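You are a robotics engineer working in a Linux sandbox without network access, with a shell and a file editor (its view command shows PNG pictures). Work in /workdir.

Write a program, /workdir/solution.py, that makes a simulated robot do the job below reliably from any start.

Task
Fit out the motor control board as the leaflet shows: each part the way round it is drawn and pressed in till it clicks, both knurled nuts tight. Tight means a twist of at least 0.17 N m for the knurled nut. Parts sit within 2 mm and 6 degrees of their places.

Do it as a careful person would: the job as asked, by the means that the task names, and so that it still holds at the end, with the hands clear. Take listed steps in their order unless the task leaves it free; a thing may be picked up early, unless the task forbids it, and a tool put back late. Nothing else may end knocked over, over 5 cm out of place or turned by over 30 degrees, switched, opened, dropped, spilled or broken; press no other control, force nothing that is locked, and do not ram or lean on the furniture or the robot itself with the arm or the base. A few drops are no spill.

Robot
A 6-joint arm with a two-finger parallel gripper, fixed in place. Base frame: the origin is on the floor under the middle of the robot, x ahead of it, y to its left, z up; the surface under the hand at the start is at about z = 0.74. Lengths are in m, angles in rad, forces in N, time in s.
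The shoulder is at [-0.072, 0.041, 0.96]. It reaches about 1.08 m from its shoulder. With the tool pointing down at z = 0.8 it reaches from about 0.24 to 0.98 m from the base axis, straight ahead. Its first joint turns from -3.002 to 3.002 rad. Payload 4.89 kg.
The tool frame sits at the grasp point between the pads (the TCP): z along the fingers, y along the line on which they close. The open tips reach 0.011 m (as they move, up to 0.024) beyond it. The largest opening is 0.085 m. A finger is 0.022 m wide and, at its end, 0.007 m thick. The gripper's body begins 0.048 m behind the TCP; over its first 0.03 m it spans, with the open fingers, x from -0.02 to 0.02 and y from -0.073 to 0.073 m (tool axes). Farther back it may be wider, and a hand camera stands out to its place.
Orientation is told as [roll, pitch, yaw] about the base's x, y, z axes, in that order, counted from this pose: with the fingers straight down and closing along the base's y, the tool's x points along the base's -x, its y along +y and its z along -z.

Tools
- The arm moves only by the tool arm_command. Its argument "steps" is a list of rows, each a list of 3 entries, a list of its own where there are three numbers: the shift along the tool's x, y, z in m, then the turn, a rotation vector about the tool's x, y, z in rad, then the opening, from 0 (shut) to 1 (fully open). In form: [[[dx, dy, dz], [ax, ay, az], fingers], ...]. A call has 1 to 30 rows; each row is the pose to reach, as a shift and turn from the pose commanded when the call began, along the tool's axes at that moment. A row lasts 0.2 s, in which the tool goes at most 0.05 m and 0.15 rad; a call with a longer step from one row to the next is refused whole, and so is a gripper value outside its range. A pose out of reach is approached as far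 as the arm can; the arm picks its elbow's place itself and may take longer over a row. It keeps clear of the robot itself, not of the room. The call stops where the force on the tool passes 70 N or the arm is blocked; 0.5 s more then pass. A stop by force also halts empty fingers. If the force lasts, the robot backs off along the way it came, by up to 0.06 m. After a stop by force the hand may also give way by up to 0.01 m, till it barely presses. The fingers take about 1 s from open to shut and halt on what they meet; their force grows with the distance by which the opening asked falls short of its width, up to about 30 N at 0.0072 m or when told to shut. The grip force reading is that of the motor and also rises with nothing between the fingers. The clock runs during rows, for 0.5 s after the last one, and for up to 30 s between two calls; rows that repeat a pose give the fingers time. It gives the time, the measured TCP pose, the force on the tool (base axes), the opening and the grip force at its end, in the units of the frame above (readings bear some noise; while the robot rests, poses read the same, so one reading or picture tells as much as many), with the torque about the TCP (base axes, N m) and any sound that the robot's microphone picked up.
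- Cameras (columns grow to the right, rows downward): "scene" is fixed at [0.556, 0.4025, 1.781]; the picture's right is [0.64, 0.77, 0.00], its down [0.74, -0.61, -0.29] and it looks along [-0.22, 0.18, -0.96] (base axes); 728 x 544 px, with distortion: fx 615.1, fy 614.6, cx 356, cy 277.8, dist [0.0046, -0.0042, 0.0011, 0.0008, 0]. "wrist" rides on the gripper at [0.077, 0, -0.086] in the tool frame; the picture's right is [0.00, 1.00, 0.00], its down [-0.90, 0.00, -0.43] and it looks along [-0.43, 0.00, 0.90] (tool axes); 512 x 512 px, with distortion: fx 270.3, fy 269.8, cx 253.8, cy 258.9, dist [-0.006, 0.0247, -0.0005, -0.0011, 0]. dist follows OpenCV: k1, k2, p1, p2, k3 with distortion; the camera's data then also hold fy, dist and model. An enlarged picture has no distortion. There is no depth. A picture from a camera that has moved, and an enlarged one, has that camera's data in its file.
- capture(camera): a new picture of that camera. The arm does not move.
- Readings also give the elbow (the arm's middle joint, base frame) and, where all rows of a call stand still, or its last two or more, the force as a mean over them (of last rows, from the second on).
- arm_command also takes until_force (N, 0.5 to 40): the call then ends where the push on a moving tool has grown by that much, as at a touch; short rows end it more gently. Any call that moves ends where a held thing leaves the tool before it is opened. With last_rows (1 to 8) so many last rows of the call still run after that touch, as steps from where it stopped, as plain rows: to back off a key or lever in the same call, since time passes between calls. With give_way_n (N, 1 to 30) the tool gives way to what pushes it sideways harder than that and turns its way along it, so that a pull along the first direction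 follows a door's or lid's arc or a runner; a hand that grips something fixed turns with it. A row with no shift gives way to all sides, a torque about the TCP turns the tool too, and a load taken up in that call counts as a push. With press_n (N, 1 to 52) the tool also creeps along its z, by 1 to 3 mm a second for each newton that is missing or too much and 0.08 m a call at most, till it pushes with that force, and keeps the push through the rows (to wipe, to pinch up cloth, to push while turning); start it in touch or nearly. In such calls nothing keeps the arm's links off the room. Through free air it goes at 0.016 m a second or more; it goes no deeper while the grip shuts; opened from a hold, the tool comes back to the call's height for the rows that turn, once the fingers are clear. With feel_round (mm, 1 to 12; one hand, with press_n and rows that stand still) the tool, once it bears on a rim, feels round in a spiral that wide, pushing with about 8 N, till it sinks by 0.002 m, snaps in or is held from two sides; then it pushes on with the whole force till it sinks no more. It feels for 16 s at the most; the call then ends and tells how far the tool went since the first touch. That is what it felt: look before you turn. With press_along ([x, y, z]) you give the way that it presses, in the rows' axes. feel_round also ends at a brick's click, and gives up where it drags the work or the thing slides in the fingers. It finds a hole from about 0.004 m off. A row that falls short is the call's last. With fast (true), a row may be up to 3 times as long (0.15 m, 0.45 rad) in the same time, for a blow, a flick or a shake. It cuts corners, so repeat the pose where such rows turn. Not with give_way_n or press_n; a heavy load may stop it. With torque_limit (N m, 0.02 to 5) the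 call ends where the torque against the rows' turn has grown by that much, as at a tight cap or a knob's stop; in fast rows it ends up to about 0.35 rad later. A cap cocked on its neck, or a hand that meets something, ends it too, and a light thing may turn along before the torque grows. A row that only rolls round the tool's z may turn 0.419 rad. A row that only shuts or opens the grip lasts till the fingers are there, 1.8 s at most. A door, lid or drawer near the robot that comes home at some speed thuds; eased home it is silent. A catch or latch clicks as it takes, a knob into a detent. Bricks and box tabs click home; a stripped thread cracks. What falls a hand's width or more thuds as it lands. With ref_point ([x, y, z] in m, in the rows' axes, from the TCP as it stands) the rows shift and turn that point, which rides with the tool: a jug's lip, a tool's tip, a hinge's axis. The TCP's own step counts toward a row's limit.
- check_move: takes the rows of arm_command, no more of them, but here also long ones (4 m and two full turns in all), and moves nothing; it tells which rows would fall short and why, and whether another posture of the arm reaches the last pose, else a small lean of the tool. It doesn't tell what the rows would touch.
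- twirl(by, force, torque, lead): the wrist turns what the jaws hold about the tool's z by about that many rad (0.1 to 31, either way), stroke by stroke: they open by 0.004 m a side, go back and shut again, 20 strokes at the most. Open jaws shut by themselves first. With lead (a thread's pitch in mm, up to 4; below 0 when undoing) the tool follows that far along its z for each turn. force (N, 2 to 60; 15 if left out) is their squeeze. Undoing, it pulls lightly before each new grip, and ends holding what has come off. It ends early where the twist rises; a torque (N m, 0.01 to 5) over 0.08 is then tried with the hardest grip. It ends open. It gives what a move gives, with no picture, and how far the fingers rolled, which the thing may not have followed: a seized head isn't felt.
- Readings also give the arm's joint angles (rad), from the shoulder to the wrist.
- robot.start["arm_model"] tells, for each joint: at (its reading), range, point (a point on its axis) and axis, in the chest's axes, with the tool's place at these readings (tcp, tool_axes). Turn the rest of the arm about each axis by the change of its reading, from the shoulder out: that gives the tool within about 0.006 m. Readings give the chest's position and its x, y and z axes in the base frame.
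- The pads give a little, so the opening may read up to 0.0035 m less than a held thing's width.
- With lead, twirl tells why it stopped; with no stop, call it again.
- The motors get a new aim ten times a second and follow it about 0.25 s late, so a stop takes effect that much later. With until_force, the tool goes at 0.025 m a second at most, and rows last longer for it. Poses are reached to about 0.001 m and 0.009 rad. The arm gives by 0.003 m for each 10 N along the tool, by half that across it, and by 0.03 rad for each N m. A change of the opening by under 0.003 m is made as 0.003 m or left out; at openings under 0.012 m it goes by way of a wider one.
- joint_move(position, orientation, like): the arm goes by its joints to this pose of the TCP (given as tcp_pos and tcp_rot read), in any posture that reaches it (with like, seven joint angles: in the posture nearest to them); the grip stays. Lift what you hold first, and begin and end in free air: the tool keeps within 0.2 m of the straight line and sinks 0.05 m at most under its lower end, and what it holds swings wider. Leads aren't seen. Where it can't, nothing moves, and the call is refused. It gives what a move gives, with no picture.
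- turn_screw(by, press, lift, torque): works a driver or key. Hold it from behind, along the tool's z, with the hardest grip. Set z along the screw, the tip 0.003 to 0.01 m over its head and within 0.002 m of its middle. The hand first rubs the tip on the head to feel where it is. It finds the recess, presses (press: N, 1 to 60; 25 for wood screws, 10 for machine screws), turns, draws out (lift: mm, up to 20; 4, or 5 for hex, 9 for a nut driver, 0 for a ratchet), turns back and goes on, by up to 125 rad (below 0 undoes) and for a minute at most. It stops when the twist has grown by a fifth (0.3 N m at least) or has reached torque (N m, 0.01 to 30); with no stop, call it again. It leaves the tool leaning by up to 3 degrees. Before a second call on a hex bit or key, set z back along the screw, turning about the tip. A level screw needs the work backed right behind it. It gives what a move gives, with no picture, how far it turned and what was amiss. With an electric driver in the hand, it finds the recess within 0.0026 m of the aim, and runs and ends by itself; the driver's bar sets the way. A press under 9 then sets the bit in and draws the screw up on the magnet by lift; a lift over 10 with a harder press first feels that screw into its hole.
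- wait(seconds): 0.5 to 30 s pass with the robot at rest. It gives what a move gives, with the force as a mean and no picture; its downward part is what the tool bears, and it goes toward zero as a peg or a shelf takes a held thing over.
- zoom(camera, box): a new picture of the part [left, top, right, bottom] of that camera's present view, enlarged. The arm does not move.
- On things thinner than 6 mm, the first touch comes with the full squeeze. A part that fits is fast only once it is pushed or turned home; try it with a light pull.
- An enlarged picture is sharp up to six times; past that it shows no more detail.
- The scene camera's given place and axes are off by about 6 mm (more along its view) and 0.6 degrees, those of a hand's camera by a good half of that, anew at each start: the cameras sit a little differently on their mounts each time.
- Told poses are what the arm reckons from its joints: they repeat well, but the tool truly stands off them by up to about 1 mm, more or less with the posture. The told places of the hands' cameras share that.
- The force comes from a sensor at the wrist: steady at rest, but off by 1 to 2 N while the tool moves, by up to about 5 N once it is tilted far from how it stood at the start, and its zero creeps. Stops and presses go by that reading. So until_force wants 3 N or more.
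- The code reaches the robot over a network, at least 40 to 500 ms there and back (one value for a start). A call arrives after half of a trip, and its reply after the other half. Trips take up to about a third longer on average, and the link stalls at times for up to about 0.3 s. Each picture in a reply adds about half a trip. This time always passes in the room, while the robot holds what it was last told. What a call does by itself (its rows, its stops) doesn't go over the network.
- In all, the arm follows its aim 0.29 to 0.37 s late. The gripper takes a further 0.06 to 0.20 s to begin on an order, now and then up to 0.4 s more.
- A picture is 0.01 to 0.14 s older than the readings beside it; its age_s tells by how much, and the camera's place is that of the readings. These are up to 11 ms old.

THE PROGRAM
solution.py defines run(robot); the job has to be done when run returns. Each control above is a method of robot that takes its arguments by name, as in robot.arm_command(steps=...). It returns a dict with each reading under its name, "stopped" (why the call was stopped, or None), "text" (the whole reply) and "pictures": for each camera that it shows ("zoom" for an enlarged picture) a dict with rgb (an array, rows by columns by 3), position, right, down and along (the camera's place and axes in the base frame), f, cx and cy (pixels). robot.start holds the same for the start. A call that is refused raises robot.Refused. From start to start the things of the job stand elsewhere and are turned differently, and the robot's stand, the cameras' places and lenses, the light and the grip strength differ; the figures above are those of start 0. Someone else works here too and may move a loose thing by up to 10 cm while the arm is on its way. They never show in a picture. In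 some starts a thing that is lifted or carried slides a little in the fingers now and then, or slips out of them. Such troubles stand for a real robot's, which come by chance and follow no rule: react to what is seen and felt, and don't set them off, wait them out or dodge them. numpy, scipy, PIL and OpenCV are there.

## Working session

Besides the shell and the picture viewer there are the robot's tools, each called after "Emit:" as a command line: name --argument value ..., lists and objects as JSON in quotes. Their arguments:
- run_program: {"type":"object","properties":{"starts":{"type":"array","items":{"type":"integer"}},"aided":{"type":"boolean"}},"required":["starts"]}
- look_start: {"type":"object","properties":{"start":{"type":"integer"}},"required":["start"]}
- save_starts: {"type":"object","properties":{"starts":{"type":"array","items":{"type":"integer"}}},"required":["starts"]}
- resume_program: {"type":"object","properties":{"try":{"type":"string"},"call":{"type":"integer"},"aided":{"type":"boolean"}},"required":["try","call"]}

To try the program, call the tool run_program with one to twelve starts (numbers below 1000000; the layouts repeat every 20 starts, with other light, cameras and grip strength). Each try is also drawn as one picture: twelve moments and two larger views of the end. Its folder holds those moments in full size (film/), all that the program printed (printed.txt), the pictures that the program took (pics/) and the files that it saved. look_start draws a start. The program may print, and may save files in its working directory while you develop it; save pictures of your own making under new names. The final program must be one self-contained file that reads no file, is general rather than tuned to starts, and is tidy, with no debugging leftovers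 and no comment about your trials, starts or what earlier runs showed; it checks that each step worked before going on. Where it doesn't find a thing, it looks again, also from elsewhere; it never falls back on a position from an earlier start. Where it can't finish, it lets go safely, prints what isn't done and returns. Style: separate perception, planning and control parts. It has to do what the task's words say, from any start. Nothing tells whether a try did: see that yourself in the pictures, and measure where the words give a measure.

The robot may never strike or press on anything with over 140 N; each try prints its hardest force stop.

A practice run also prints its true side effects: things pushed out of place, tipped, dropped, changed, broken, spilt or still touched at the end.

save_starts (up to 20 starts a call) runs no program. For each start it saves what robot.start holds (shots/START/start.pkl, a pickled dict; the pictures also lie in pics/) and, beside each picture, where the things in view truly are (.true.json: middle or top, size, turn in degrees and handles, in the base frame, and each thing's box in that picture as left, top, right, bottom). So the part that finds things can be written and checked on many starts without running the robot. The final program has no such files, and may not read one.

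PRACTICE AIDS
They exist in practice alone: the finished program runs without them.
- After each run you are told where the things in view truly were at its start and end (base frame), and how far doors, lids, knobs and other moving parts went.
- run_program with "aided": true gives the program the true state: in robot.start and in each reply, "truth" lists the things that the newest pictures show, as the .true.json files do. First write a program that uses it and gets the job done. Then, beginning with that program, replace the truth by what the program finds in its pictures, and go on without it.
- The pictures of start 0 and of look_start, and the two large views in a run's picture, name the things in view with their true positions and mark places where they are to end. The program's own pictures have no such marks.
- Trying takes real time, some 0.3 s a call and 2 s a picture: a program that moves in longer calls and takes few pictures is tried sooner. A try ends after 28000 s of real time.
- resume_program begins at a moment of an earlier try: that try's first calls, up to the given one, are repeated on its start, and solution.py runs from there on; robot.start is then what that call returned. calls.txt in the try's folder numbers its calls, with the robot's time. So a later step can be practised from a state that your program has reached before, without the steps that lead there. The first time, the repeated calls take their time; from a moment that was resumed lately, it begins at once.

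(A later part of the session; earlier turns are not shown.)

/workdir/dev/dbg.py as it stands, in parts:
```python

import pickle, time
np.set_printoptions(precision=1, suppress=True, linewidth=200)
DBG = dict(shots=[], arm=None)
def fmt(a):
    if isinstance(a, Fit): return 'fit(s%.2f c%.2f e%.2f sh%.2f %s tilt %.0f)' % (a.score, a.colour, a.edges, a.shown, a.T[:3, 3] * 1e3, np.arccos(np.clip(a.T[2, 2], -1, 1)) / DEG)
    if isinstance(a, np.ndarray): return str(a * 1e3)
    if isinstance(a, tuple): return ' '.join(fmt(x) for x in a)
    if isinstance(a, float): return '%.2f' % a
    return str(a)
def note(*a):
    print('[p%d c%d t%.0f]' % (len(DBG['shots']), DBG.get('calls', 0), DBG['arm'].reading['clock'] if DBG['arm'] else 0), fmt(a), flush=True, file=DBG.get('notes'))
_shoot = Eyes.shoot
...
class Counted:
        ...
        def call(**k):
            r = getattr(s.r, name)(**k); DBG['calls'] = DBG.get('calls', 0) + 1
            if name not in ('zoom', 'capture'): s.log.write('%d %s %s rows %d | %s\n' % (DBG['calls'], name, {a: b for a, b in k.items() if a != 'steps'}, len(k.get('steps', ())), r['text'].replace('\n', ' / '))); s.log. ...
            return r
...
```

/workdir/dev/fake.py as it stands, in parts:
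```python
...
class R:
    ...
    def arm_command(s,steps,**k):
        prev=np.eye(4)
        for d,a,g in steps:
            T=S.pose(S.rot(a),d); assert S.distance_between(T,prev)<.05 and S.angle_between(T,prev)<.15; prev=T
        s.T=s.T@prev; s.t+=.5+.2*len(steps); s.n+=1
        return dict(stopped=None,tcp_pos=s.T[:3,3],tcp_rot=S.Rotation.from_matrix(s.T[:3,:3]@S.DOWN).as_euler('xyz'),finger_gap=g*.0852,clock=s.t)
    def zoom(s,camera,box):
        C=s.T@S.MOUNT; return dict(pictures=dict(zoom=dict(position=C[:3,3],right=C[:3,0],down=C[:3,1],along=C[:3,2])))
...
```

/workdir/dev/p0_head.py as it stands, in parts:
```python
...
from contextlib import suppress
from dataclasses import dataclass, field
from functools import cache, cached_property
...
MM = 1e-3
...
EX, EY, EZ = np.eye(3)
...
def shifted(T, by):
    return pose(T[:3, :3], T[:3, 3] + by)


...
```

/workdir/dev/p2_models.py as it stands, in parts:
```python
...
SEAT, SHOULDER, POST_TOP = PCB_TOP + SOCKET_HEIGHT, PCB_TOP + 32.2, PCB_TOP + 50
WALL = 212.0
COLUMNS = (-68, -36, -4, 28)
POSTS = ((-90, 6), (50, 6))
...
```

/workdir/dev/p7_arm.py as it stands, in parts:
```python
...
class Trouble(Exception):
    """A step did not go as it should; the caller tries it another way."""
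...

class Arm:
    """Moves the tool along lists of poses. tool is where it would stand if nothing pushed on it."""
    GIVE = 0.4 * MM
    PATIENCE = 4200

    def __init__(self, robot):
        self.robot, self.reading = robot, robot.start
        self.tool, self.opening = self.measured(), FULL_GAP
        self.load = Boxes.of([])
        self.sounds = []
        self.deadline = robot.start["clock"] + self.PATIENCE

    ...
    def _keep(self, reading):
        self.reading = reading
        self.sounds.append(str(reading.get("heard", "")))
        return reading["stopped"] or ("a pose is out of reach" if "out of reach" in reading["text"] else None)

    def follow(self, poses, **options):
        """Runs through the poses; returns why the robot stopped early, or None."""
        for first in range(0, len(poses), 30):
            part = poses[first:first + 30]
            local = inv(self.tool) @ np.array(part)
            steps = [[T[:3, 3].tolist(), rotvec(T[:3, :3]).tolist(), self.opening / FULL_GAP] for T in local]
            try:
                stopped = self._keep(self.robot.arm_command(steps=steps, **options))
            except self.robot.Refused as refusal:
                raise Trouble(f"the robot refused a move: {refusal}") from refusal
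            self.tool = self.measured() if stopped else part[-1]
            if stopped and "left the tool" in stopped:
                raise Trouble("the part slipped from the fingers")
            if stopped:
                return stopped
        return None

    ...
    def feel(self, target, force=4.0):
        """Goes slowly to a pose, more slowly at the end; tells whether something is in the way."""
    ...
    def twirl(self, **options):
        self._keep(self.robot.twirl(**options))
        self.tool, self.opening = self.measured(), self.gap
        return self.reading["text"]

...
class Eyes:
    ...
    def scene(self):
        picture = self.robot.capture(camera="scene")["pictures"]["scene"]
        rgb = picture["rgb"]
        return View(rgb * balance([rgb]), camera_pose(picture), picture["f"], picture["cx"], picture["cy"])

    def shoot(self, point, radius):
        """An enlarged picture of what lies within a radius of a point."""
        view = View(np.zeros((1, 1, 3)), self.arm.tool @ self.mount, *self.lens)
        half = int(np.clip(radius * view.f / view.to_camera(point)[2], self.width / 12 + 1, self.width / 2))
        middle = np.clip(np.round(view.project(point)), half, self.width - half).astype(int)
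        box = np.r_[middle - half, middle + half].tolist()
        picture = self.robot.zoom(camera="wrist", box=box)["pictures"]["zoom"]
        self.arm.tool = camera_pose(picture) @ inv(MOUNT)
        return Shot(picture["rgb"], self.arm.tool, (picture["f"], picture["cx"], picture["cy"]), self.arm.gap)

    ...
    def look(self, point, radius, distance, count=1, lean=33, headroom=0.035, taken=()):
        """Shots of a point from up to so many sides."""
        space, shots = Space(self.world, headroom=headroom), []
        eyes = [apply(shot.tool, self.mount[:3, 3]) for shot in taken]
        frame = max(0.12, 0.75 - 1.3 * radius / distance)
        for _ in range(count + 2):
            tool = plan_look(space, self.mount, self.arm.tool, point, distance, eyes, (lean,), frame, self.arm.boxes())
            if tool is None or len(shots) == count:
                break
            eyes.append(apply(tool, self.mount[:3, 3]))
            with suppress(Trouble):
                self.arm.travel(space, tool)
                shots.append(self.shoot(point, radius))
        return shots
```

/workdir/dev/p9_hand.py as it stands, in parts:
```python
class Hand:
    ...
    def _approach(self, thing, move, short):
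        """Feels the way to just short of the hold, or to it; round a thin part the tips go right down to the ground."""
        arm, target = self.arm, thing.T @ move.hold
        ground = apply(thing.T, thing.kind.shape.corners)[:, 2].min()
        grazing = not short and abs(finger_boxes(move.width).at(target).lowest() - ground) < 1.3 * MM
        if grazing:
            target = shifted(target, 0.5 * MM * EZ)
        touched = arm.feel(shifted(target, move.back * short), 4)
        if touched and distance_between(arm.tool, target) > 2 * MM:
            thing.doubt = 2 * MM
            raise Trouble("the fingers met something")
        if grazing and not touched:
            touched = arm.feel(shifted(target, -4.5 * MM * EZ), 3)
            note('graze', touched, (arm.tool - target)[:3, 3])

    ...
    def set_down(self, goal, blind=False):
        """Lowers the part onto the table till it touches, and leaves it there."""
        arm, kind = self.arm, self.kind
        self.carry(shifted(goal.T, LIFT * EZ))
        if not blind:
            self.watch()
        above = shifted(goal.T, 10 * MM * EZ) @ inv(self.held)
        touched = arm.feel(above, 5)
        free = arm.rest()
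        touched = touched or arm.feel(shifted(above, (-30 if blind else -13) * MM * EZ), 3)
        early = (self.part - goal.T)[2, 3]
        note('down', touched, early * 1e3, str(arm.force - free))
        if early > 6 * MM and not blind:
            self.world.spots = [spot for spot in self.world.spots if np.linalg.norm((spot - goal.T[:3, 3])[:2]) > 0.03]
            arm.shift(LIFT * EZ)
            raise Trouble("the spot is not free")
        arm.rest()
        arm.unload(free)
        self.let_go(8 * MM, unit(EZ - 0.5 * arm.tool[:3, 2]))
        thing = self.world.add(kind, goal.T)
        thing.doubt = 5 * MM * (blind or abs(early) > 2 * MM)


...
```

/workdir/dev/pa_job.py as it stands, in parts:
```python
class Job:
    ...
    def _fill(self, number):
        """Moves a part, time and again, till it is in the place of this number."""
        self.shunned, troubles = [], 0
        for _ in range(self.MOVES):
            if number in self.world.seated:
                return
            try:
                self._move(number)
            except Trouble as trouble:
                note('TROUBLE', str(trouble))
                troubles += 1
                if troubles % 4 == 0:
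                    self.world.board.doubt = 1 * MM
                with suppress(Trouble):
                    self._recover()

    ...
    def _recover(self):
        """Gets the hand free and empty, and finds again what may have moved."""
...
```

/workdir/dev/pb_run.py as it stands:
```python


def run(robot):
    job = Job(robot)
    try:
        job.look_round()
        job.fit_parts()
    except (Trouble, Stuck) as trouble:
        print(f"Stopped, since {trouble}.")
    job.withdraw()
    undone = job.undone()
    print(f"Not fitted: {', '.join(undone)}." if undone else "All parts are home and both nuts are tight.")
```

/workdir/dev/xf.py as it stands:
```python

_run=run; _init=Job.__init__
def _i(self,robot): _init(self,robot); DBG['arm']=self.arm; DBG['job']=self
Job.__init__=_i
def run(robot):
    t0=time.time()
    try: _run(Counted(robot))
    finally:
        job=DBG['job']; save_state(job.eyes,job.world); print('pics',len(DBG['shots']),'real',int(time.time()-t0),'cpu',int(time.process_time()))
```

```bash
cd /workdir/dev; cat p5_space.py
```

```text
# ======================================================================================
# Planning: the arm's reach, what is in its way, and how to take and turn a part.
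# ======================================================================================

SHOULDER_POINT = np.array([0.06, 0.0, 0.96])
UPPER_ARM, FOREARM, SIDE_OFFSET, WRIST_OFFSET, HAND_LENGTH = 0.425, 0.392, 0.134, 0.1, 0.242
JOINT_LOW = np.array([-2.9, -1.6, -0.2, -1.1, 0.3, -3.0])
JOINT_HIGH = np.array([2.9, 1.9, 2.8, 4.7, 2.85, 3.0])
FULL_GAP = 0.0852
MOUNT = pose(rot(EY * -0.4453) @ rot(EZ * np.pi / 2), (0.077, 0, -0.087))


def arm_posture(tools):
    """For each tool pose: the joint angles, boxes round wrist and forearm, and how far the arm is from its limits."""
    x, y, z = tools[:, :3, :3].transpose(2, 0, 1)
    wrist = tools[:, :3, 3] - HAND_LENGTH * z
    w = wrist - SHOULDER_POINT
    radius = np.maximum(np.hypot(w[:, 0], w[:, 1]), 0.15)
    pan = np.arctan2(w[:, 1], w[:, 0]) - np.arcsin(SIDE_OFFSET / radius)
    out = np.c_[np.cos(pan), np.sin(pan), 0 * pan]
    side = np.cross(EZ, out)
    pitch = np.arctan2(-np.sum(z * out, 1), -z[:, 2])
    link = out * np.cos(pitch)[:, None] - EZ * np.sin(pitch)[:, None]
    u = np.sqrt(radius ** 2 - SIDE_OFFSET ** 2) - WRIST_OFFSET * np.cos(pitch)
    v = w[:, 2] + WRIST_OFFSET * np.sin(pitch)
    bend = np.arccos(np.clip((u * u + v * v - UPPER_ARM ** 2 - FOREARM ** 2) / (2 * UPPER_ARM * FOREARM), -1, 1))
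    lift = np.arctan2(u, v) - np.arctan2(FOREARM * np.sin(bend), UPPER_ARM + FOREARM * np.cos(bend))
    joints = np.c_[pan, lift, bend, lift + bend - pitch, np.arccos(np.clip(np.sum(z * side, 1), -1, 1)),
                   np.arctan2(np.sum(link * y, 1), -np.sum(link * x, 1))]

    fore = out * np.sin(lift + bend)[:, None] + EZ * np.cos(lift + bend)[:, None]
    knuckle = wrist - WRIST_OFFSET * link
    boxes = Boxes(np.stack([wrist - 0.05 * link, knuckle - 0.09 * side, knuckle - 0.127 * side - 0.2 * fore], 1),
                  np.stack([np.stack([a, b, np.cross(a, b)], -1) for a, b in ((link, z), (side, link), (fore, side))], 1),
                  np.array([[0.115, 0.052, 0.052], [0.105, 0.052, 0.052], [0.2, 0.055, 0.055]]))
    camera = tools[:, None, :3, 3] + 0.08 * x[:, None] - 0.102 * z[:, None]
    limits = [boxes.distance(camera)[:, 1:].min(1) - 0.02, radius - 0.25, u - 0.2, UPPER_ARM + FOREARM - 4 * MM - np.hypot(u, v),
              0.1 * np.minimum(joints - JOINT_LOW, JOINT_HIGH - joints).min(1)]
    return joints, boxes, np.min(limits, 0)


class Boxes:
    """Oriented boxes: centres (..., n, 3), axes (..., n, 3, 3) and half sizes (n, 3)."""

    def __init__(self, centre, axes, half):
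        self.centre, self.axes, self.half = centre, axes, half

    @staticmethod
    def of(bounds, grow=0.0):
        bounds = np.asarray(bounds, float).reshape(-1, 2, 3)
        return Boxes(bounds.mean(1), np.tile(np.eye(3), (len(bounds), 1, 1)), np.ptp(bounds, axis=1) / 2 + grow)

    def __add__(self, other):
        return Boxes(np.concatenate([self.centre, other.centre], -2), np.concatenate([self.axes, other.axes], -3),
                     np.concatenate([self.half, other.half]))

    def __getitem__(self, which):
        return Boxes(self.centre[..., which, :], self.axes[..., which, :, :], self.half[which])

    def at(self, T):
        R = T[..., None, :3, :3]
        return Boxes((R @ self.centre[..., None])[..., 0] + T[..., None, :3, 3], R @ self.axes, self.half)

    def extent(self):
        return (np.abs(self.axes) @ self.half[..., None])[..., 0]

    def lowest(self):
        return (self.centre - self.extent())[..., 2].min(-1)

    def distance(self, point):
        local = ((point - self.centre)[..., None, :] @ self.axes)[..., 0, :]
        return np.linalg.norm(np.maximum(np.abs(local) - self.half, 0), axis=-1)

    def cut(self, start, ends):
        """Whether the line from start to each of the ends passes through a box."""
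        origin = ((start - self.centre)[:, None] @ self.axes)[:, 0]
        step = np.einsum("ki,nij->knj", ends - start, self.axes) + 1e-12
        a, b = (-self.half - origin) / step, (self.half - origin) / step
        return np.any(np.minimum(a, b).max(-1).clip(0) < np.maximum(a, b).min(-1).clip(None, 1), -1)

    def clearance(self, fixed, most):
        """For each of k placings of these boxes the gap to the fixed boxes, up to the most of interest."""
        gap = np.full(len(self.centre), float(most))
        reach = self.extent() + most
        low, high = (self.centre - reach).min((0, 1)), (self.centre + reach).max((0, 1))
        extent = fixed.extent()
        near = np.all((fixed.centre + extent > low) & (fixed.centre - extent < high), 1)
        fixed, extent = fixed[near], extent[near]
        close = True
        for axis in range(3):
            apart = np.abs(self.centre[..., axis, None] - fixed.centre[:, axis])
            close = close & (apart < reach[..., axis, None] + extent[:, axis])
        k, i, j = np.nonzero(close)
        A = self.axes[k, i].transpose(0, 2, 1)
        R, t = A @ fixed.axes[j], A @ (fixed.centre[j] - self.centre[k, i])[..., None]
        S, a, b = np.abs(R), self.half[i][:, :, None], fixed.half[j][:, None, :]
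        p, q = [1, 2, 0], [2, 0, 1]
        crossed = (np.abs(t[:, q] * R[:, p] - t[:, p] * R[:, q]) - a[:, p] * S[:, q] - a[:, q] * S[:, p]
                   - b[..., p] * S[..., q] - b[..., q] * S[..., p] - 1e-6) / np.sqrt(np.maximum(1 - R * R, 1e-6))
        faces = np.maximum(np.abs(t[..., 0]) - a[..., 0] - (S * b).sum(2), np.abs((t * R).sum(1)) - b[:, 0] - (S * a).sum(1))
        np.minimum.at(gap, k, np.maximum(faces.max(1), np.where(S < 0.9999, crossed, -1).max((1, 2))))
        return gap


def finger_boxes(gap, narrowest=None):
    """The pads and their backs over a stroke from gap to narrowest, in the tool's frame."""
    inner = gap if narrowest is None else narrowest
    g, tip = gap / MM / 2, finger_tip(np.clip(0.0114, inner, gap)) / MM
    boxes = Boxes.of([])
    for s in (-1, 1):
        boxes += Boxes.of(np.array([[-11, s * inner / MM / 2, tip - 39], [11, s * (g + 8), tip],
                                    [-7.5, s * g, tip - 40], [7.5, s * (g + 14), tip - 6]]) * MM)
        boxes += Boxes(np.array([[0, s * (g + 16.2), tip - 28]]) * MM, rot(EX * s * 0.378)[None],
                       np.array([[7.5, 6, 21]]) * MM)
    return boxes


def mouth_box(gap):
    """The room between the pads."""
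    return Boxes.of([[-11 * MM, -gap / 2, finger_tip(gap) - 39 * MM], [11 * MM, gap / 2, finger_tip(gap)]])


def palm_boxes(gap):
    """The links, the gripper's body and the camera, with some room to spare."""
    g, tip = gap / MM / 2, finger_tip(gap) / MM
    wide = max(g + 32, 63)
    return Boxes.of(np.array([
        [-15, -g - 32, tip - 61], [15, g + 32, tip - 37], [-22, -wide, -102], [22, wide, tip - 58],
        [-41, -45, -190], [41, 45, -94], [-46, -46, -295], [46, 46, -150], [-41, -45, -100], [41, 45, -80],
        [-59, -21, -125], [-30, 21, -80], [30, -17, -124], [101, 17, -80]]) * MM)


def hand_boxes(gap, narrowest=None):
    return finger_boxes(gap, narrowest) + palm_boxes(gap)


def leaflet_boxes():
    """The tent with the stand behind it, and the wall beyond."""
    slope = rot(EX * -np.arctan2(138, 265))
    face = Boxes.of(np.array([[-210, 0, -120], [210, 150, 300]]) * MM).at(pose(slope))
    return face + Boxes.of(np.array([[-210, 138, 0], [210, WALL, 265], [-1500, WALL, 0], [1500, WALL + 500, 1000]]) * MM)


class Space:
    """What the arm has to keep clear of."""

    def __init__(self, world, without=(), headroom=0.0):
        self.floor = world.table + headroom
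        self.boxes = sum((thing.boxes() for thing in world.things() if thing not in without), world.clutter)

    def room(self, tools, hand, most=10 * MM, strain=3):
        """The gap round hand and arm at each tool pose; negative where they collide or cannot reach.

        Being near the arm's limits counts as a gap of strain times the distance from them.
        """
        tools = np.reshape(tools, (-1, 4, 4))
        _, arm, slack = arm_posture(tools)
        gap = np.minimum(strain * (slack + 2 * MM) - 6 * MM, most)
        reached = np.flatnonzero(gap > -0.01)
        for part in np.array_split(reached, len(reached) // 100 + 1) if len(reached) else ():
            boxes = hand.at(tools[part]) + Boxes(arm.centre[part], arm.axes[part], arm.half)
            gap[part] = np.min([gap[part], boxes.lowest() - self.floor, boxes.clearance(self.boxes, most)], 0)
        return gap


def swing_and_spin(T):
    """A tool's orientation as a lean (rotation vector) after a spin about the vertical."""
    swing = turn_onto(-EZ, T[:3, 2])
    return rotvec(swing), yaw_of(swing.T @ T[:3, :3] @ DOWN)


def line(A, B, step=0.04, turn=0.12):
    """Poses on the straight way from A to B, without A."""
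    spin = rotvec(B[:3, :3] @ A[:3, :3].T)
    n = int(np.ceil(max(distance_between(A, B) / step, np.linalg.norm(spin) / turn, 0.5)))
    return [pose(rot(spin * s) @ A[:3, :3], A[:3, 3] + s * (B - A)[:3, 3]) for s in np.arange(1, n + 1) / n]


def leg(A, B):
    """Poses from A to B that spin the hand the way round that its last joint allows."""
    (lean_a, spin_a), (lean_b, spin_b) = swing_and_spin(A), swing_and_spin(B)
    joints = arm_posture(np.array([A, B]))[0]
    wanted = np.diff(joints[:, 0] - joints[:, 5])[0]
    spin = wanted + (spin_b - spin_a - wanted + np.pi) % (2 * np.pi) - np.pi
    turn = abs(spin) + np.linalg.norm(lean_b - lean_a)
    n = 3 * int(np.ceil(max(distance_between(A, B) / 0.045, turn / 0.14, 0.5)))
    return [pose(rot(lean_a + s * (lean_b - lean_a)) @ rot(EZ * (spin_a + s * spin)) @ DOWN,
                 A[:3, 3] + s * (B - A)[:3, 3]) for s in np.arange(1, n + 1) / n]


def detours(A, B, floor):
    """Lists of poses to pass on the way from A to B, the simplest first."""
    def raised(T, height, inward=0.0, upright=False):
        p = T[:3, 3] - inward * unit((T[:3, 3] - SHOULDER_POINT) * [1, 1, 0])
        R = rot(EZ * swing_and_spin(T)[1]) @ DOWN if upright else T[:3, :3]
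        return pose(R, [p[0], p[1], max(p[2], floor + height)])

    yield []
    for inward, height in itertools.product((0, 0.06, 0.15), (0.08, 0.12, 0.17, 0.25)):
        a, b = raised(A, height, inward), raised(B, height, inward)
        yield from ([a], [b], [a, b], [raised(A, 0.1), a, b, raised(B, 0.1)])
    for inward, height in itertools.product((0.1, 0.2, 0.3), (0.14, 0.25)):
        a, b = raised(A, height, inward, True), raised(B, height, inward, True)
        middle = raised(shifted(A, (B - A)[:3, 3] / 2), height, inward, True)
        yield from ([middle], [a, b], [raised(A, 0.1), a, b, raised(B, 0.1)],
                    [raised(A, height, inward), a, middle, b, raised(B, height, inward)])
    random = np.random.default_rng(0)
    for _ in range(150):
        a, b = (shifted(raised(T, 0.12, 0.08), random.uniform(-1, 1, 3) * [0.12, 0.12, 0.05]) for T in (A, B))
        yield [raised(A, random.uniform(0.05, 0.1)), a, raised(a, 0.15, 0.1, True),
               raised(b, 0.15, 0.1, True), b, raised(B, random.uniform(0.05, 0.1))]


def plan_way(space, A, B, hand, margin=12 * MM):
    """A list of poses, one for each row, that leads from A to B without touching anything.

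    Near the two ends it need not keep more room than they have.
    """
    def room(poses):
        return space.room(poses, hand, margin, 30)

    ends = room([A, B]) - 1 * MM
    for vias in detours(A, B, space.floor):
        stops = [A] + vias + [B]
        if np.any(room(stops) < min(ends.min(), 0)):
            continue
        legs = [leg(a, b) for a, b in zip(stops, stops[1:]) if not np.allclose(a, b)] or [[B] * 3]
        poses = np.concatenate(legs)
        away = [np.linalg.norm((poses - T)[:, :3, 3] * [1, 1, 0.15], axis=1)
                + 0.1 * np.linalg.norm((poses - T)[:, :3, :3], axis=(1, 2)) for T in (A, B)]
        needed = np.minimum(ends[0] + 0.1 * away[0], ends[1] + 0.1 * away[1]).clip(None, margin - 1 * MM)
        jumps = np.abs(np.diff(arm_posture(poses)[0], axis=0)) > 0.5
        if not jumps.any() and all(np.all(room(poses[k::4]) >= needed[k::4]) for k in range(min(4, len(poses)))):
            return [T for poses in legs for T in poses[2::3] + poses[-1:]]
    return None


def plan_look(space, mount, tool, point, distance, taken, leans, frame, hand):
    """A tool pose from which the hand camera sees a point, from another side than the views taken.

    leans are the wanted angles of the sight from the vertical; frame is how far the point may lie from the
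    middle of the part of the picture that the fingers leave free.
    """
    sights = np.array([rot(EZ * a) @ rot(EY * lean * DEG) @ -EZ
                       for lean in {*leans, 5, 20, 47} for a in np.arange(0, 360, 90 if lean < 10 else 20) * DEG])
    turns = np.array([rot(EZ * a) @ rot(EY * -pitch * DEG) @ DOWN
                      for a in swing_and_spin(tool)[1] + np.arange(0, 360, 20) * DEG for pitch in (-35, -18, 0, 15, 30, 45)])
    lean = np.arccos(-sights[:, 2])
    cost = 2 * np.abs(lean[:, None] - np.array(leans) * DEG).min(1)
    for eye in taken:
        cost += 3 * np.maximum(55 * DEG - np.arccos(np.clip(sights @ unit(point - eye), -1, 1)), 0)
    cost += 3 * space.boxes.cut(point + 4 * MM * EZ, point - distance * sights)
    seen = np.einsum("si,tij->stj", sights, turns @ mount[:3, :3])
    x, y = seen[..., 0] / seen[..., 2], seen[..., 1] / seen[..., 2]
    y = y + 0.3
    s, t = np.nonzero((seen[..., 2] > 0) & (np.abs(x) < np.where(y < 0.3, frame, 0.1)) & (np.abs(y) < np.minimum(frame, 0.36)))
    turned = np.arccos(np.clip((np.sum(turns * tool[:3, :3], (1, 2)) - 1) / 2, -1, 1))
    cost = cost[s] + 0.25 * turned[t] + 0.3 * np.hypot(x, y)[s, t]
    for farther in (1, 1.2, 1.5):
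        tools = np.tile(np.eye(4), (len(s), 1, 1))
        tools[:, :3, :3] = turns[t]
        tools[:, :3, 3] = point - farther * distance * sights[s] - turns[t] @ mount[:3, 3]
        order = np.argsort(cost + np.linalg.norm(tools[:, :3, 3] - tool[:3, 3], axis=1))
        for part in np.array_split(order, len(order) // 60 + 1):
            free = space.room(tools[part], hand, 20 * MM) > 18 * MM
            if free.any():
                return tools[part[free.argmax()]]
    return None


@cache
def hand_shape(gap):
    """The fingers and the front of the gripper, as what they hide from the hand camera."""
    boxes, solids = finger_boxes(gap)[[1, 2, 4, 5]] + palm_boxes(gap)[[1, 4]], []
    g, tip = gap / MM / 2, finger_tip(gap) / MM
    boxes += Boxes.of([np.array([[-14, s * (g - 4), tip - 63], [14, s * (g + 32), tip - 37]]) * MM for s in (-1, 1)])
    for centre, axes, half in zip(boxes.centre / MM, boxes.axes, boxes.half / MM):
        faces = block(0, 0, *(2 * half[:2]), -half[2], half[2], BLACK).faces
        solids.append(Solid([(q @ axes.T + centre, m, bevel) for q, m, bevel in faces]))
    return Shape(solids)
```

```bash
cd /workdir/dev; cat p6_grasp.py
```

```text
STAND_OFF, LIFT, HOVER = 55 * MM, 40 * MM, 55 * MM
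STEEPEST = 62 * DEG
AS_IT_LIES, TIPPED = 3, 4


@dataclass
class Goal:
    """Where a part may be put: into a fixture, or on the table with a direction of its own pointing down.

    turns_left counts the set-downs that are still needed after this one; it is -1 for the part's place.
    """
    turns_left: int
    fixture: Thing = None
    T: np.ndarray = None
    down: tuple = None


@dataclass
class Move:
    """How to take a part and where to put it. hold is the tool's pose in the part's frame."""
    hold: np.ndarray
    width: float
    opening: float
    back: np.ndarray
    goal: Goal
    cost: float


def lean_of(tools):
    return np.arccos(np.clip(-tools[..., 2, 2], -1, 1))


def crowding(gap):
    """The cost of having so little room."""
    return 0.25 * np.maximum(4 - gap / MM, 0) + 0.05 * np.maximum(8 - gap / MM, 0) + np.where(gap < 0.5 * MM, np.inf, 0)


def opened(width, spare):
    """An opening that is wider than a part by some spare, and that the jaws go to directly."""
    return max(width + spare, 12.5 * MM)


def holds_on(shape, grip, T):
    """Tool poses in the part's frame that put the pads on a grip from above, their costs, and the grip's width."""
    low, high = np.array(grip.low) * MM, np.array(grip.high) * MM
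    middle, size = (low + high) / 2, high - low
    closing, u, v = np.roll(np.eye(3), -grip.axis, 0)
    spin = pose(rot(EZ * grip.spin))
    up, floor = (T @ spin)[2, :3], np.min(shape.corners @ T[2, :3]) + 0.7 * MM
    rise = unit(up - closing * (up @ closing))
    width, face = size @ closing, (size @ u) * (size @ v) / MM ** 2
    share = (np.arange(7) - 3) / 7
    patch = middle + (share[:, None, None] * size * u + share[:, None] * size * v).reshape(-1, 3)
    step = 1 * MM if min(size @ u, size @ v) < 6 * MM else 2 * MM
    deep, aside = (g.ravel() for g in np.meshgrid(np.arange(-8 * MM, 15 * MM, step), np.arange(-14 * MM, 15 * MM, 2 * step)))
    holds, costs = [np.zeros((0, 4, 4))], [np.zeros(0)]
    for angle, y in itertools.product(np.arange(0, 360, 5) * DEG, (closing, -closing)):
        z = u * np.cos(angle) + v * np.sin(angle)
        x = np.cross(y, z)
        if up @ z > -np.cos(STEEPEST):
            continue
        tips = middle + np.outer(deep, z) + np.outer(aside, x)
        under = floor - (tips @ up - 11 * MM * abs(x @ up))
        tips += np.outer(under * (under > 0) * (under < step), rise)
        inside = np.minimum((tips @ z)[:, None] - patch @ z, 11 * MM - np.abs((tips @ x)[:, None] - patch @ x))
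        covered = np.clip(inside / (1.5 * MM), 0, 1).mean(1)
        good = covered * face > min(grip.least, 0.3 * face)
        holds.append(np.tile(pose(np.c_[x, y, z]), (good.sum(), 1, 1)))
        holds[-1][:, :3, 3] = tips[good] - finger_tip(width) * z
        costs.append((grip.cost + 20 / (8 + covered * face) + 0.6 * (1 - covered) + 0.02 * np.abs(aside) / MM)[good])
    holds, costs = np.concatenate(holds), np.concatenate(costs)
    if len(holds):
        bounds = shape.boxes[:, :, grip.axis]
        proud = (bounds[:, 0] < low[grip.axis] - 0.4 * MM) | (bounds[:, 1] > high[grip.axis] + 0.4 * MM)
        fingers = finger_boxes(width + 8 * MM, width)[[0, 1, 3, 4]].at(holds)
        free = palm_boxes(width)[:1].at(holds).clearance(Boxes.of(shape.boxes), 1 * MM) > 0
        free &= fingers.clearance(Boxes.of(shape.boxes[proud]), 2 * MM) > (1.4 if grip.least > 3 else 0.7) * MM
        holds, costs = holds[free], costs[free]
    return spin @ holds, costs, width


@cache
def skin(shape):
    """Points spread evenly over a shape's faces."""
    spacing = max(0.9 * MM, shape.radius / 45)
    points = []
    for a, b, c, d in shape.quads:
        s, t = (np.linspace(0, 1, 2 + int(np.linalg.norm(side) / spacing)) for side in (b - a, d - a))
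        near, far = a + np.outer(s, b - a), d + np.outer(s, c - d)
        points.append((near + t[:, None, None] * (far - near)).reshape(-1, 3))
    points = np.concatenate(points)
    return points[np.unique(np.round(points / spacing), axis=0, return_index=True)[1]]


def pinches(kind, T):
    """Batches of (holds, costs, width) that squeeze a part level from any side; those across its core hold best."""
    shape = kind.shape
    points, core = apply(T, skin(shape)), apply(T, kind.core)
    offsets, heights = (g.ravel() for g in np.meshgrid(np.linspace(-0.8, 0.8, 11) * shape.radius, np.array([0.8, 2.5, 5, 9]) * MM))
    for yaw in np.arange(0, 180, 6) * DEG:
        across, y = rot(EZ * yaw).T[:2]
        along, wide = (points - core) @ across, points @ y
        batches = {}
        for lean in np.arange(-55, 56, 11) * DEG:
            z = across * np.sin(lean) - EZ * np.cos(lean)
            x = np.cross(y, z)
            tips = core + np.outer(offsets, across) + x * 11 * MM * np.sign(x[2]) * min(abs(lean) / 0.4, 1)
            tips[:, 2] = points[:, 2].min() + heights + 11 * MM * abs(x[2])
            inside = np.minimum((tips @ z)[:, None] - points @ z, 11 * MM - np.abs((tips @ x)[:, None] - points @ x))
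            for tip, depth in zip(tips, inside):
                between = np.flatnonzero(depth > -0.5 * MM)
                if depth.max() < 1.5 * MM:
                    continue
                low, high = wide[between].min(), wide[between].max()
                a, b = (points[between[np.abs(wide[between] - face) < 0.4 * MM]].mean(0) for face in (low, high))
                skew = np.linalg.norm(np.cross(b - a, y)) / (high - low + 1e-6)
                if skew < 1 and 3 * MM < high - low < 70 * MM:
                    width = np.ceil((high - low) / MM) * MM
                    p = tip + y * ((low + high) / 2 - tip @ y) - finger_tip(width) * z
                    off_core = abs(np.average(along[between], weights=depth[between] + 0.5 * MM)) / width
                    cost = 2 * skew + (6 * MM / depth.max()) ** 2 + 20 * off_core
                    batches.setdefault(width, []).extend((pose(np.c_[s * x, s * y, z], p), cost) for s in (-1, 1))
        for width, rows in batches.items():
            holds = inv(T) @ np.array([tool for tool, _ in rows])
            free = hand_boxes(width + 10 * MM, width + 4 * MM).at(holds).clearance(Boxes.of(shape.boxes), 1 * MM) > -0.1 * MM
            if free.any():
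                yield holds[free], np.array([cost for _, cost in rows])[free] + 3, width


def rest_pose(shape, down, spot, yaw):
    R = rot(EZ * yaw) @ turn_onto(unit(down), -EZ)
    middle = R @ shape.middle
    return pose(R, spot - [middle[0], middle[1], (shape.corners @ R.T)[:, 2].min()])


def awkwardness(tools):
    """The cost of leaning the hand."""
    lean = lean_of(tools)
    return 0.7 * lean ** 2 + 3 * np.maximum(lean - 50 * DEG, 0) + np.where(lean > STEEPEST + 0.01, np.inf, 0)


class MovePlanner:
    """Finds the next move that brings one part nearer to its place on the board."""

    def __init__(self, world, thing, place, shunned=()):
        self.kind, self.spots, self.start, self.shunned = thing.kind, world.spots, thing.T, shunned
        self.space = Space(world, [thing])
        self.prospects = {}
        kind = self.kind
        self.rests = [Goal(left, down=down) for down, left in kind.rests]
        seats = [Goal(-1, world.board, world.board.T @ place @ twin) for twin in kind.twins]
        for holder in world.holders(kind):
            if distance_between(holder.T, thing.T) > 4 * MM:
                seats += [Goal(0, holder, holder.T @ twin) for twin in HALF_TURN]
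        others = sum((other.boxes() for other in world.loose if other is not thing), Boxes.of([]))
        self.goals = self.rests + [goal for goal in seats if Boxes.of(kind.shape.boxes).at(goal.T[None]).clearance(others, 2 * MM) > MM]

    def plan(self):
        """The best move by one of the part's own grips, or None. Holds like the shunned ones are avoided."""
        return self._best(self.start, self.goals, self._grips(self.start), True)

    def relocate(self):
        """A move by any hold that takes the part to a free spot, as it lies or tipped so that it falls over."""
        down = -self.start[2, :3]
        sides = [unit(np.cross(down, axis)) for axis in np.eye(3)[np.argsort(np.abs(down))[:2]]]
        goals = [Goal(AS_IT_LIES, down=down)] + [Goal(TIPPED, down=rot(s * side * 50 * DEG) @ down) for side in sides for s in (-1, 1)]
        return self._best(self.start, goals, [*self._grips(self.start), *pinches(self.kind, self.start)], True)

    def _grips(self, T):
        return [holds_on(self.kind.shape, grip, T) for grip in self.kind.grips]

    def put_away(self, hold, width):
        """A goal on the table at which the part can be let go as it is held now, or None."""
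        hand, down = hand_boxes(opened(width, 8 * MM), width), hold[:3, 2]
        for goal in sorted(self.rests, key=lambda goal: self._end_costs(goal, hold[None], hand)[0]):
            if np.isfinite(self._end_costs(goal, hold[None], hand)[0]):
                for _, T in self._free_poses(goal, hold, width):
                    return Goal(goal.turns_left, T=T)
        for drop in np.array([0, 4, 10, 20]) * MM:
            for _, T in self._free_poses(Goal(TIPPED, down=down), hold, width, drop):
                return Goal(TIPPED, T=T)
        return None

    def _end_costs(self, goal, holds, hand):
        if goal.fixture:
            tools = goal.T @ holds
            lean, camera_low = lean_of(tools), np.maximum(-tools[:, 2, 0], 0)
            steepness = unit((holds @ MOUNT)[:, :3, 3] - self.kind.shape.middle)[:, 2]
            costs = 1.5 * lean + (2 if goal.turns_left < 0 else 6) * camera_low + 15 * np.maximum(steepness - np.cos(32 * DEG), 0)
            costs = np.where((lean <= self.kind.lean) & (steepness < np.cos(20 * DEG)), costs, np.inf)
        else:
            tools = rest_pose(self.kind.shape, goal.down, np.zeros(3), 0) @ holds
            costs = awkwardness(tools) + crowding(hand.at(tools).lowest())
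        return costs + 6 * (1 + goal.turns_left)

    def _options(self, T, goals, grips):
        """Batches of (costs, holds, width, opening, goal), with the costs that are known without looking round."""
        for holds, costs, width in grips:
            hand = hand_boxes(opened(width, 5 * MM), width)
            keep = hand.at(T @ holds).lowest() > self.space.floor + 0.5 * MM
            holds, costs = holds[keep], costs[keep]
            costs = costs + awkwardness(T @ holds) + 1.5 * np.abs((T @ holds)[:, 2, 1])
            for other in self.shunned:
                costs += 2.5 * (np.sum((T @ holds)[:, :3, :3] * other[:3, :3], (1, 2)) > 2.9)
            for goal in goals:
                total = costs + self._end_costs(goal, holds, hand)
                order = np.argsort(total)[:np.isfinite(total).sum()]
                for part in np.array_split(order, len(order) // 120 + 1) if len(order) else ():
                    for spare, tight in ((10 * MM, 0), (6 * MM, 0.5), (3.5 * MM, 1.2)):
                        yield total[part] + tight, holds[part], width, opened(width, spare), goal

    def _best(self, T, goals, grips, look_ahead):
        best = None
        for costs, holds, width, opening, goal in sorted(self._options(T, goals, grips), key=lambda row: row[0][0]):
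            limit = np.inf if best is None else best.cost - (0.15 if look_ahead else 2)
            if costs[0] > limit:
                break
            checks = [(T, hand_boxes(opening, width) + mouth_box(width), True)]
            if goal.fixture:
                release = hand_boxes(opened(width, 5 * MM), width)
                checks += [(shifted(goal.T, up * EZ), release, up == 0) for up in (0, 10 * MM, 25 * MM, HOVER)]
            for where, boxes, counts in checks:
                alive = costs < limit
                if alive.any():
                    extra = crowding(self.space.room(where @ holds[alive], boxes, 8 * MM))
                    costs[alive] += extra + 3 * self._hidden(where, holds[alive]) if counts else np.where(np.isinf(extra), np.inf, 0)
            for i in np.argsort(costs)[:3]:
                back = self._way_in(T @ holds[i], width, opening) if costs[i] < limit else None
                end = back is not None and (self._settle(goal, holds[i], width) if look_ahead else goal)
                if end:
                    best = Move(holds[i], width, opening, back, end, costs[i])
                    break
        return best

    def _hidden(self, T, holds):
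        """Whether something stands between the part at T and the hand camera."""
        return self.space.boxes.cut(apply(T, self.kind.shape.middle), (T @ holds @ MOUNT)[:, :3, 3])

    def _way_in(self, tool, width, opening):
        """The direction from which the hand can come to a pose; None if it cannot, or cannot lift from there."""
        outward = unit((tool[:3, 3] - SHOULDER_POINT) * [1, 1, 0])
        ways = [EZ, unit(EZ - tool[:3, 2]), -tool[:3, 2], unit(EZ - 0.6 * outward)]
        steps = np.array([3, 7, 13, 22, LIFT / MM, STAND_OFF / MM]) * MM
        hand = hand_boxes(opening)
        room = [np.min(self.space.room([shifted(tool, way * s) for s in steps], hand) - 0.1 * steps) for way in ways]
        way = int(np.argmax(np.minimum(room, 2 * MM) - 0.2 * MM * np.arange(len(ways))))
        lifted = self.space.room([shifted(tool, EZ * s) for s in steps[:-1]], hand_boxes(width))
        return ways[way] if room[way] >= 0 and lifted.min() >= 0 else None

    def _settle(self, goal, hold, width):
        """The goal with a pose from which the part's next move takes it further, or None."""
        if goal.turns_left < 0:
            return goal
        poses = [(None, goal.T)] if goal.fixture else itertools.islice(self._free_poses(goal, hold, width), 8)
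        for key, T in poses:
            key = id(goal), key
            if key not in self.prospects:
                nearer = [other for other in self.goals if other.turns_left < goal.turns_left]
                self.prospects[key] = goal.turns_left == TIPPED or self._best(T, nearer, self._grips(T), False)
            if self.prospects[key]:
                return Goal(goal.turns_left, goal.fixture, T)
        return None

    def _free_poses(self, goal, hold, width, drop=0.0):
        """Numbered poses at free spots in which the part can be let go."""
        shape, hand = self.kind.shape, hand_boxes(opened(width, 8 * MM), width)
        for n, spot in enumerate(self.spots):
            rests = np.array([rest_pose(shape, goal.down, spot + drop * EZ, yaw * DEG) for yaw in range(0, 360, 30)])
            tools = rests @ hold
            free = self.space.room(tools, hand) > 0.5 * MM
            free &= self.space.room([shifted(tool, LIFT * EZ) for tool in tools], hand, 25 * MM) > 20 * MM
            free &= Boxes.of(shape.boxes).at(rests).clearance(self.space.boxes, 40 * MM) > 30 * MM
            outward = unit((spot - SHOULDER_POINT) * [1, 1, 0])
            for k in sorted(np.flatnonzero(free), key=lambda k: -abs(tools[k, :3, 1] @ outward))[:4]:
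                yield (n, k), rests[k]
```

```bash
cd /workdir/dev; mkdir -p old2; cp p*.py dbg.py xf.py old2/
python3 - <<'E'
import re
def sub(f,a,b):
    s=open(f).read(); assert s.count(a)==1,(f,a,s.count(a)); open(f,'w').write(s.replace(a,b))
sub('p0_head.py','from dataclasses import dataclass, field','from dataclasses import dataclass')
sub('p2_models.py','WALL = 212.0\n','WALL = 212.0  # how far behind the front foot of the leaflet the wall is taken to be\n')
sub('p9_hand.py','''            touched = arm.feel(shifted(target, -4.5 * MM * EZ), 3)
            note('graze', touched, (arm.tool - target)[:3, 3])''','''            arm.feel(shifted(target, -4.5 * MM * EZ), 3)
            note('graze', (arm.tool - target)[:3, 3])''')
sub('p9_hand.py','''        touched = touched or arm.feel(shifted(above, (-30 if blind else -13) * MM * EZ), 3)
''','''        if not touched:
            arm.feel(shifted(above, (-30 if blind else -13) * MM * EZ), 3)
''')
sub('p7_arm.py','PATIENCE = 4200','PATIENCE = 6000')
sub('p7_arm.py','''class Arm:
''','''# A fit that breaks down on a poor picture is dealt with like any other trouble.
MISHAPS = (Trouble, ValueError, cv2.error)


def order(robot, control, **arguments):
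    """Calls one of the robot's controls."""
    try:
        return getattr(robot, control)(**arguments)
    except robot.Refused as refusal:
        raise Trouble(f"the robot refused a call: {refusal}") from refusal


class Arm:
''')
sub('p7_arm.py','''            try:
                stopped = self._keep(self.robot.arm_command(steps=steps, **options))
            except self.robot.Refused as refusal:
                raise Trouble(f"the robot refused a move: {refusal}") from refusal
''','''            stopped = self._keep(order(self.robot, "arm_command", steps=steps, **options))
''')
sub('p7_arm.py','self._keep(self.robot.twirl(**options))','self._keep(order(self.robot, "twirl", **options))')
sub('p7_arm.py','self.robot.capture(camera="scene")','order(self.robot, "capture", camera="scene")')
sub('p7_arm.py','self.robot.zoom(camera="wrist", box=box)','order(self.robot, "zoom", camera="wrist", box=box)')
s=open('p7_arm.py').read().replace('def order(robot','def call(robot').replace('order(self.robot','call(self.robot'); open('p7_arm.py','w').write(s)
sub('pa_job.py','''            except Trouble as trouble:
                note('TROUBLE', str(trouble))''','''            except MISHAPS:
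                note('TROUBLE', last_error())''')
sub('pa_job.py','''                with suppress(Trouble):
                    self._recover()

    def _move''','''                with suppress(*MISHAPS):
                    self._recover()

    def _move''')
sub('pa_job.py','''                with suppress(Trouble):
                    self._recover()
        with''','''                with suppress(*MISHAPS):
                    self._recover()
        with''')
sub('pb_run.py','except (Trouble, Stuck) as trouble','except (*MISHAPS, Stuck) as trouble')
sub('dbg.py','import pickle, time\n','''import pickle, time, sys, traceback, resource
def last_error():
    e = sys.exc_info()[1]
    return str(e) if isinstance(e, Trouble) else 'ERROR ' + traceback.format_exc()
''')
sub('dbg.py',"""print('[p%d c%d t%.0f]' % (len(DBG['shots']), DBG.get('calls', 0), DBG['arm'].reading['clock'] if DBG['arm'] else 0), fmt(a), flush=True, file=DBG.get('notes'))""",
"""print('[p%d c%d t%.0f]' % (len(DBG['shots']), DBG.get('calls', 0), DBG['arm'].reading['clock'] if DBG['arm'] else 0), fmt(a), *(['peak MB', resource.getrusage(0).ru_maxrss // 1024] if a[0] == '====' else []), flush=True, file=DBG.get('notes'))""")
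sub('xf.py',"'cpu',int(time.process_time()))","'cpu',int(time.process_time()),'peak MB',resource.getrusage(0).ru_maxrss//1024)")
E
grep -n "\bcall\b" p*.py dbg.py | head -20; grep -n "field(" p*.py; free -m; nproc
for f in $(cat base.txt) pb_run; do awk -v f=$f 'length>120 && $1 !~ /^note\(/ {print f":"NR": "length}' $f.py; done | wc -l
```

```text
p7_arm.py:19:def call(robot, control, **arguments):
p7_arm.py:24:        raise Trouble(f"the robot refused a call: {refusal}") from refusal
p7_arm.py:64:            stopped = self._keep(call(self.robot, "arm_command", steps=steps, **options))
p7_arm.py:107:        self._keep(call(self.robot, "twirl", **options))
p7_arm.py:147:        picture = call(self.robot, "capture", camera="scene")["pictures"]["scene"]
p7_arm.py:157:        picture = call(self.robot, "zoom", camera="wrist", box=box)["pictures"]["zoom"]
dbg.py:29:        def call(**k):
dbg.py:33:        return call
               total        used        free      shared  buff/cache   available
Mem:            3984         377        3518          13         335        3607
Swap:              0           0           0
2
41
```

```bash
cd /workdir/dev; for f in $(cat base.txt) pb_run; do awk -v f=$f 'length>120 && $1 !~ /^note\(/ {print f":"NR":"$0}' $f.py; done
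```

```text
p2_models:69:    solids = [tube(circle(0, 0, d, 24), circle(0, 0, 7.5, 24), *z, MIRROR) for d, z in ((24.1, (4, 14)), (13.4, (0, 4)))]
p2_models:102:        solids += [prism(circle(*post, 9, 12), z, SHOULDER, GOLD), prism(circle(*post, 6, 12), SHOULDER, POST_TOP, METAL)]
p2_models:160:    """A block of a part (mm) that the jaws can squeeze along one of the part's axes, covering the least area at least."""
p2_models:209:                all_round((-10.5, -6.5, 0), (10.5, 6.5, 15), (-7, 19)), BLOCK_RESTS, core=EZ * 7.5 * MM, disguises=CUBE_TURNS[1:4])
p2_models:250:           for kinds, length, mat, places in (([RADIO], 23.55, MATS[0], [RADIO_HOLDER]), (FUSES, 19.05, MATS[1], FUSE_HOLDERS))
p3_colour:38:    return (i * CHROMA_BINS + j) * LIGHT_BINS + np.clip(((r + g + b) / 3 - 2.5) * 4.4, 0, LIGHT_BINS - 1).astype(np.int32)
p3_fit:162:        self.weight = (length[edge] / count[edge] / spacing).clip(0, 1)[keep] * np.where(crease & (other >= 0), 0.5, 1)[keep]
p4_search:118:    """Which of these kinds of part lies near the point, and its fit; None if none does. Hunches are poses to try as well."""
p4_search:119:    rough = [(*templates(kind).candidates(views, point, min(0.9 * kind.shape.radius, 22 * MM), 12), kind) for kind in kinds]
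p4_held:33:    One picture tells little of depth and of a turn between the pads, so these are kept unless the part has clearly slid.
p4_held:40:    if np.linalg.norm(apply(still.T, kind.shape.middle) - middle) < 3 * leeway and level_edge_support(kind, still.T, view) > 0.6:
p4_held:45:        return merit(fit) - 2.5 * angle_between(fit.T, T) - 40 * np.linalg.norm(apply(fit.T, kind.shape.middle) - middle)
p4_held:48:    loosely = stiffness(np.array([1.2, 1.2, 3]) * MM, 1) + stiffness(np.array([1, 0.5 * MM, 1]), [0.03, 0.08, 0.03], tool)
p4_held:65:            and np.all(np.abs((inv(seat) @ fit.T)[:3, 3] - max(heights) / 2 * EZ) < [2 * MM, 2 * MM, max(heights) / 2 + 2.5 * MM])]
p4_map:38:        return [Thing(holder, self.fixtures[mat].T @ T) for holder, mat, T in HOLDERS.get(kind, ()) if mat in self.fixtures]
p4_map:64:        self.points = np.stack([*np.meshgrid(centre[0] + steps, centre[1] + steps), np.full((len(steps),) * 2, table + 0.01)], -1)
p4_map:109:        layers = [(image, ((ids >= 0) & (shape.material[ids] == m)).astype(np.float32)) for m, image in evidence.items()]
p4_map:144:        return ndimage.binary_propagation(solid, mask=ndimage.binary_dilation(solid, iterations=8) & (self.strange() > 0.6))
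p4_map:166:                bounds.append([[*(line_points[run][0] - half), self.table], [*(line_points[run][-1] + half), self.table + height]])
p5_space:36:                  np.stack([np.stack([a, b, np.cross(a, b)], -1) for a, b in ((link, z), (side, link), (fore, side))], 1),
p5_space:39:    limits = [boxes.distance(camera)[:, 1:].min(1) - 0.02, radius - 0.25, u - 0.2, UPPER_ARM + FOREARM - 4 * MM - np.hypot(u, v),
p5_space:102:        faces = np.maximum(np.abs(t[..., 0]) - a[..., 0] - (S * b).sum(2), np.abs((t * R).sum(1)) - b[:, 0] - (S * a).sum(1))
p5_space:143:    return face + Boxes.of(np.array([[-210, 138, 0], [210, WALL, 265], [-1500, WALL, 0], [1500, WALL + 500, 1000]]) * MM)
p5_space:249:                      for a in swing_and_spin(tool)[1] + np.arange(0, 360, 20) * DEG for pitch in (-35, -18, 0, 15, 30, 45)])
p5_space:258:    s, t = np.nonzero((seen[..., 2] > 0) & (np.abs(x) < np.where(y < 0.3, frame, 0.1)) & (np.abs(y) < np.minimum(frame, 0.36)))
p6_grasp:57:    deep, aside = (g.ravel() for g in np.meshgrid(np.arange(-8 * MM, 15 * MM, step), np.arange(-14 * MM, 15 * MM, 2 * step)))
p6_grasp:101:    offsets, heights = (g.ravel() for g in np.meshgrid(np.linspace(-0.8, 0.8, 11) * shape.radius, np.array([0.8, 2.5, 5, 9]) * MM))
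p6_grasp:127:            free = hand_boxes(width + 10 * MM, width + 4 * MM).at(holds).clearance(Boxes.of(shape.boxes), 1 * MM) > -0.1 * MM
p6_grasp:158:        self.goals = self.rests + [goal for goal in seats if Boxes.of(kind.shape.boxes).at(goal.T[None]).clearance(others, 2 * MM) > MM]
p6_grasp:168:        goals = [Goal(AS_IT_LIES, down=down)] + [Goal(TIPPED, down=rot(s * side * 50 * DEG) @ down) for side in sides for s in (-1, 1)]
p6_grasp:191:            costs = 1.5 * lean + (2 if goal.turns_left < 0 else 6) * camera_low + 15 * np.maximum(steepness - np.cos(32 * DEG), 0)
p6_grasp:228:                    costs[alive] += extra + 3 * self._hidden(where, holds[alive]) if counts else np.where(np.isinf(extra), np.inf, 0)
p7_arm:83:            if not self.follow(line(start, near, (1 if again else 4) * MM, 0.03) + line(near, target, 1 * MM), until_force=force):
p7_arm:119:        if stopped or distance_between(self.measured(), target) > 4 * MM or angle_between(self.measured(), target) > 0.03:
p8_survey:133:        allowed = allowed & table.table_top() & (apply(inv(world.fixtures[LEAFLET].T), table.points)[..., 1] < (WALL - 15) * MM)
p8_survey:140:                thing = self.inspect(point, [other for other in world.missing() if (other is BRIDGE) == (kind is BRIDGE)])
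p9_hand:59:        if np.linalg.norm(thing.middle - apply(planned, kind.shape.middle)) > 3 * MM or angle_between(thing.T, planned) > 7 * DEG:
p9_hand:90:        shot = self.eyes.shoot(apply(self.part, kind.shape.middle * [1, 1, 0.5]), max(radius, kind.shape.radius + 15 * MM))
p9_hand:271:        tools = np.array([self.seat @ pose(rot(EZ * a * DEG) @ DOWN, point) for a in (90, 270, 0, 180, 45, 135, 225, 315)])
p9_hand:273:        room = np.minimum(*(space.room([shifted(tool, up * EZ) for tool in tools], hand, 4 * MM) for up in (0, 25 * MM)))
pa_job:71:        on_board = [thing for thing in others if np.all(np.abs(apply(inv(world.board.T), thing.middle)) < BOARD.shape.high)]
```

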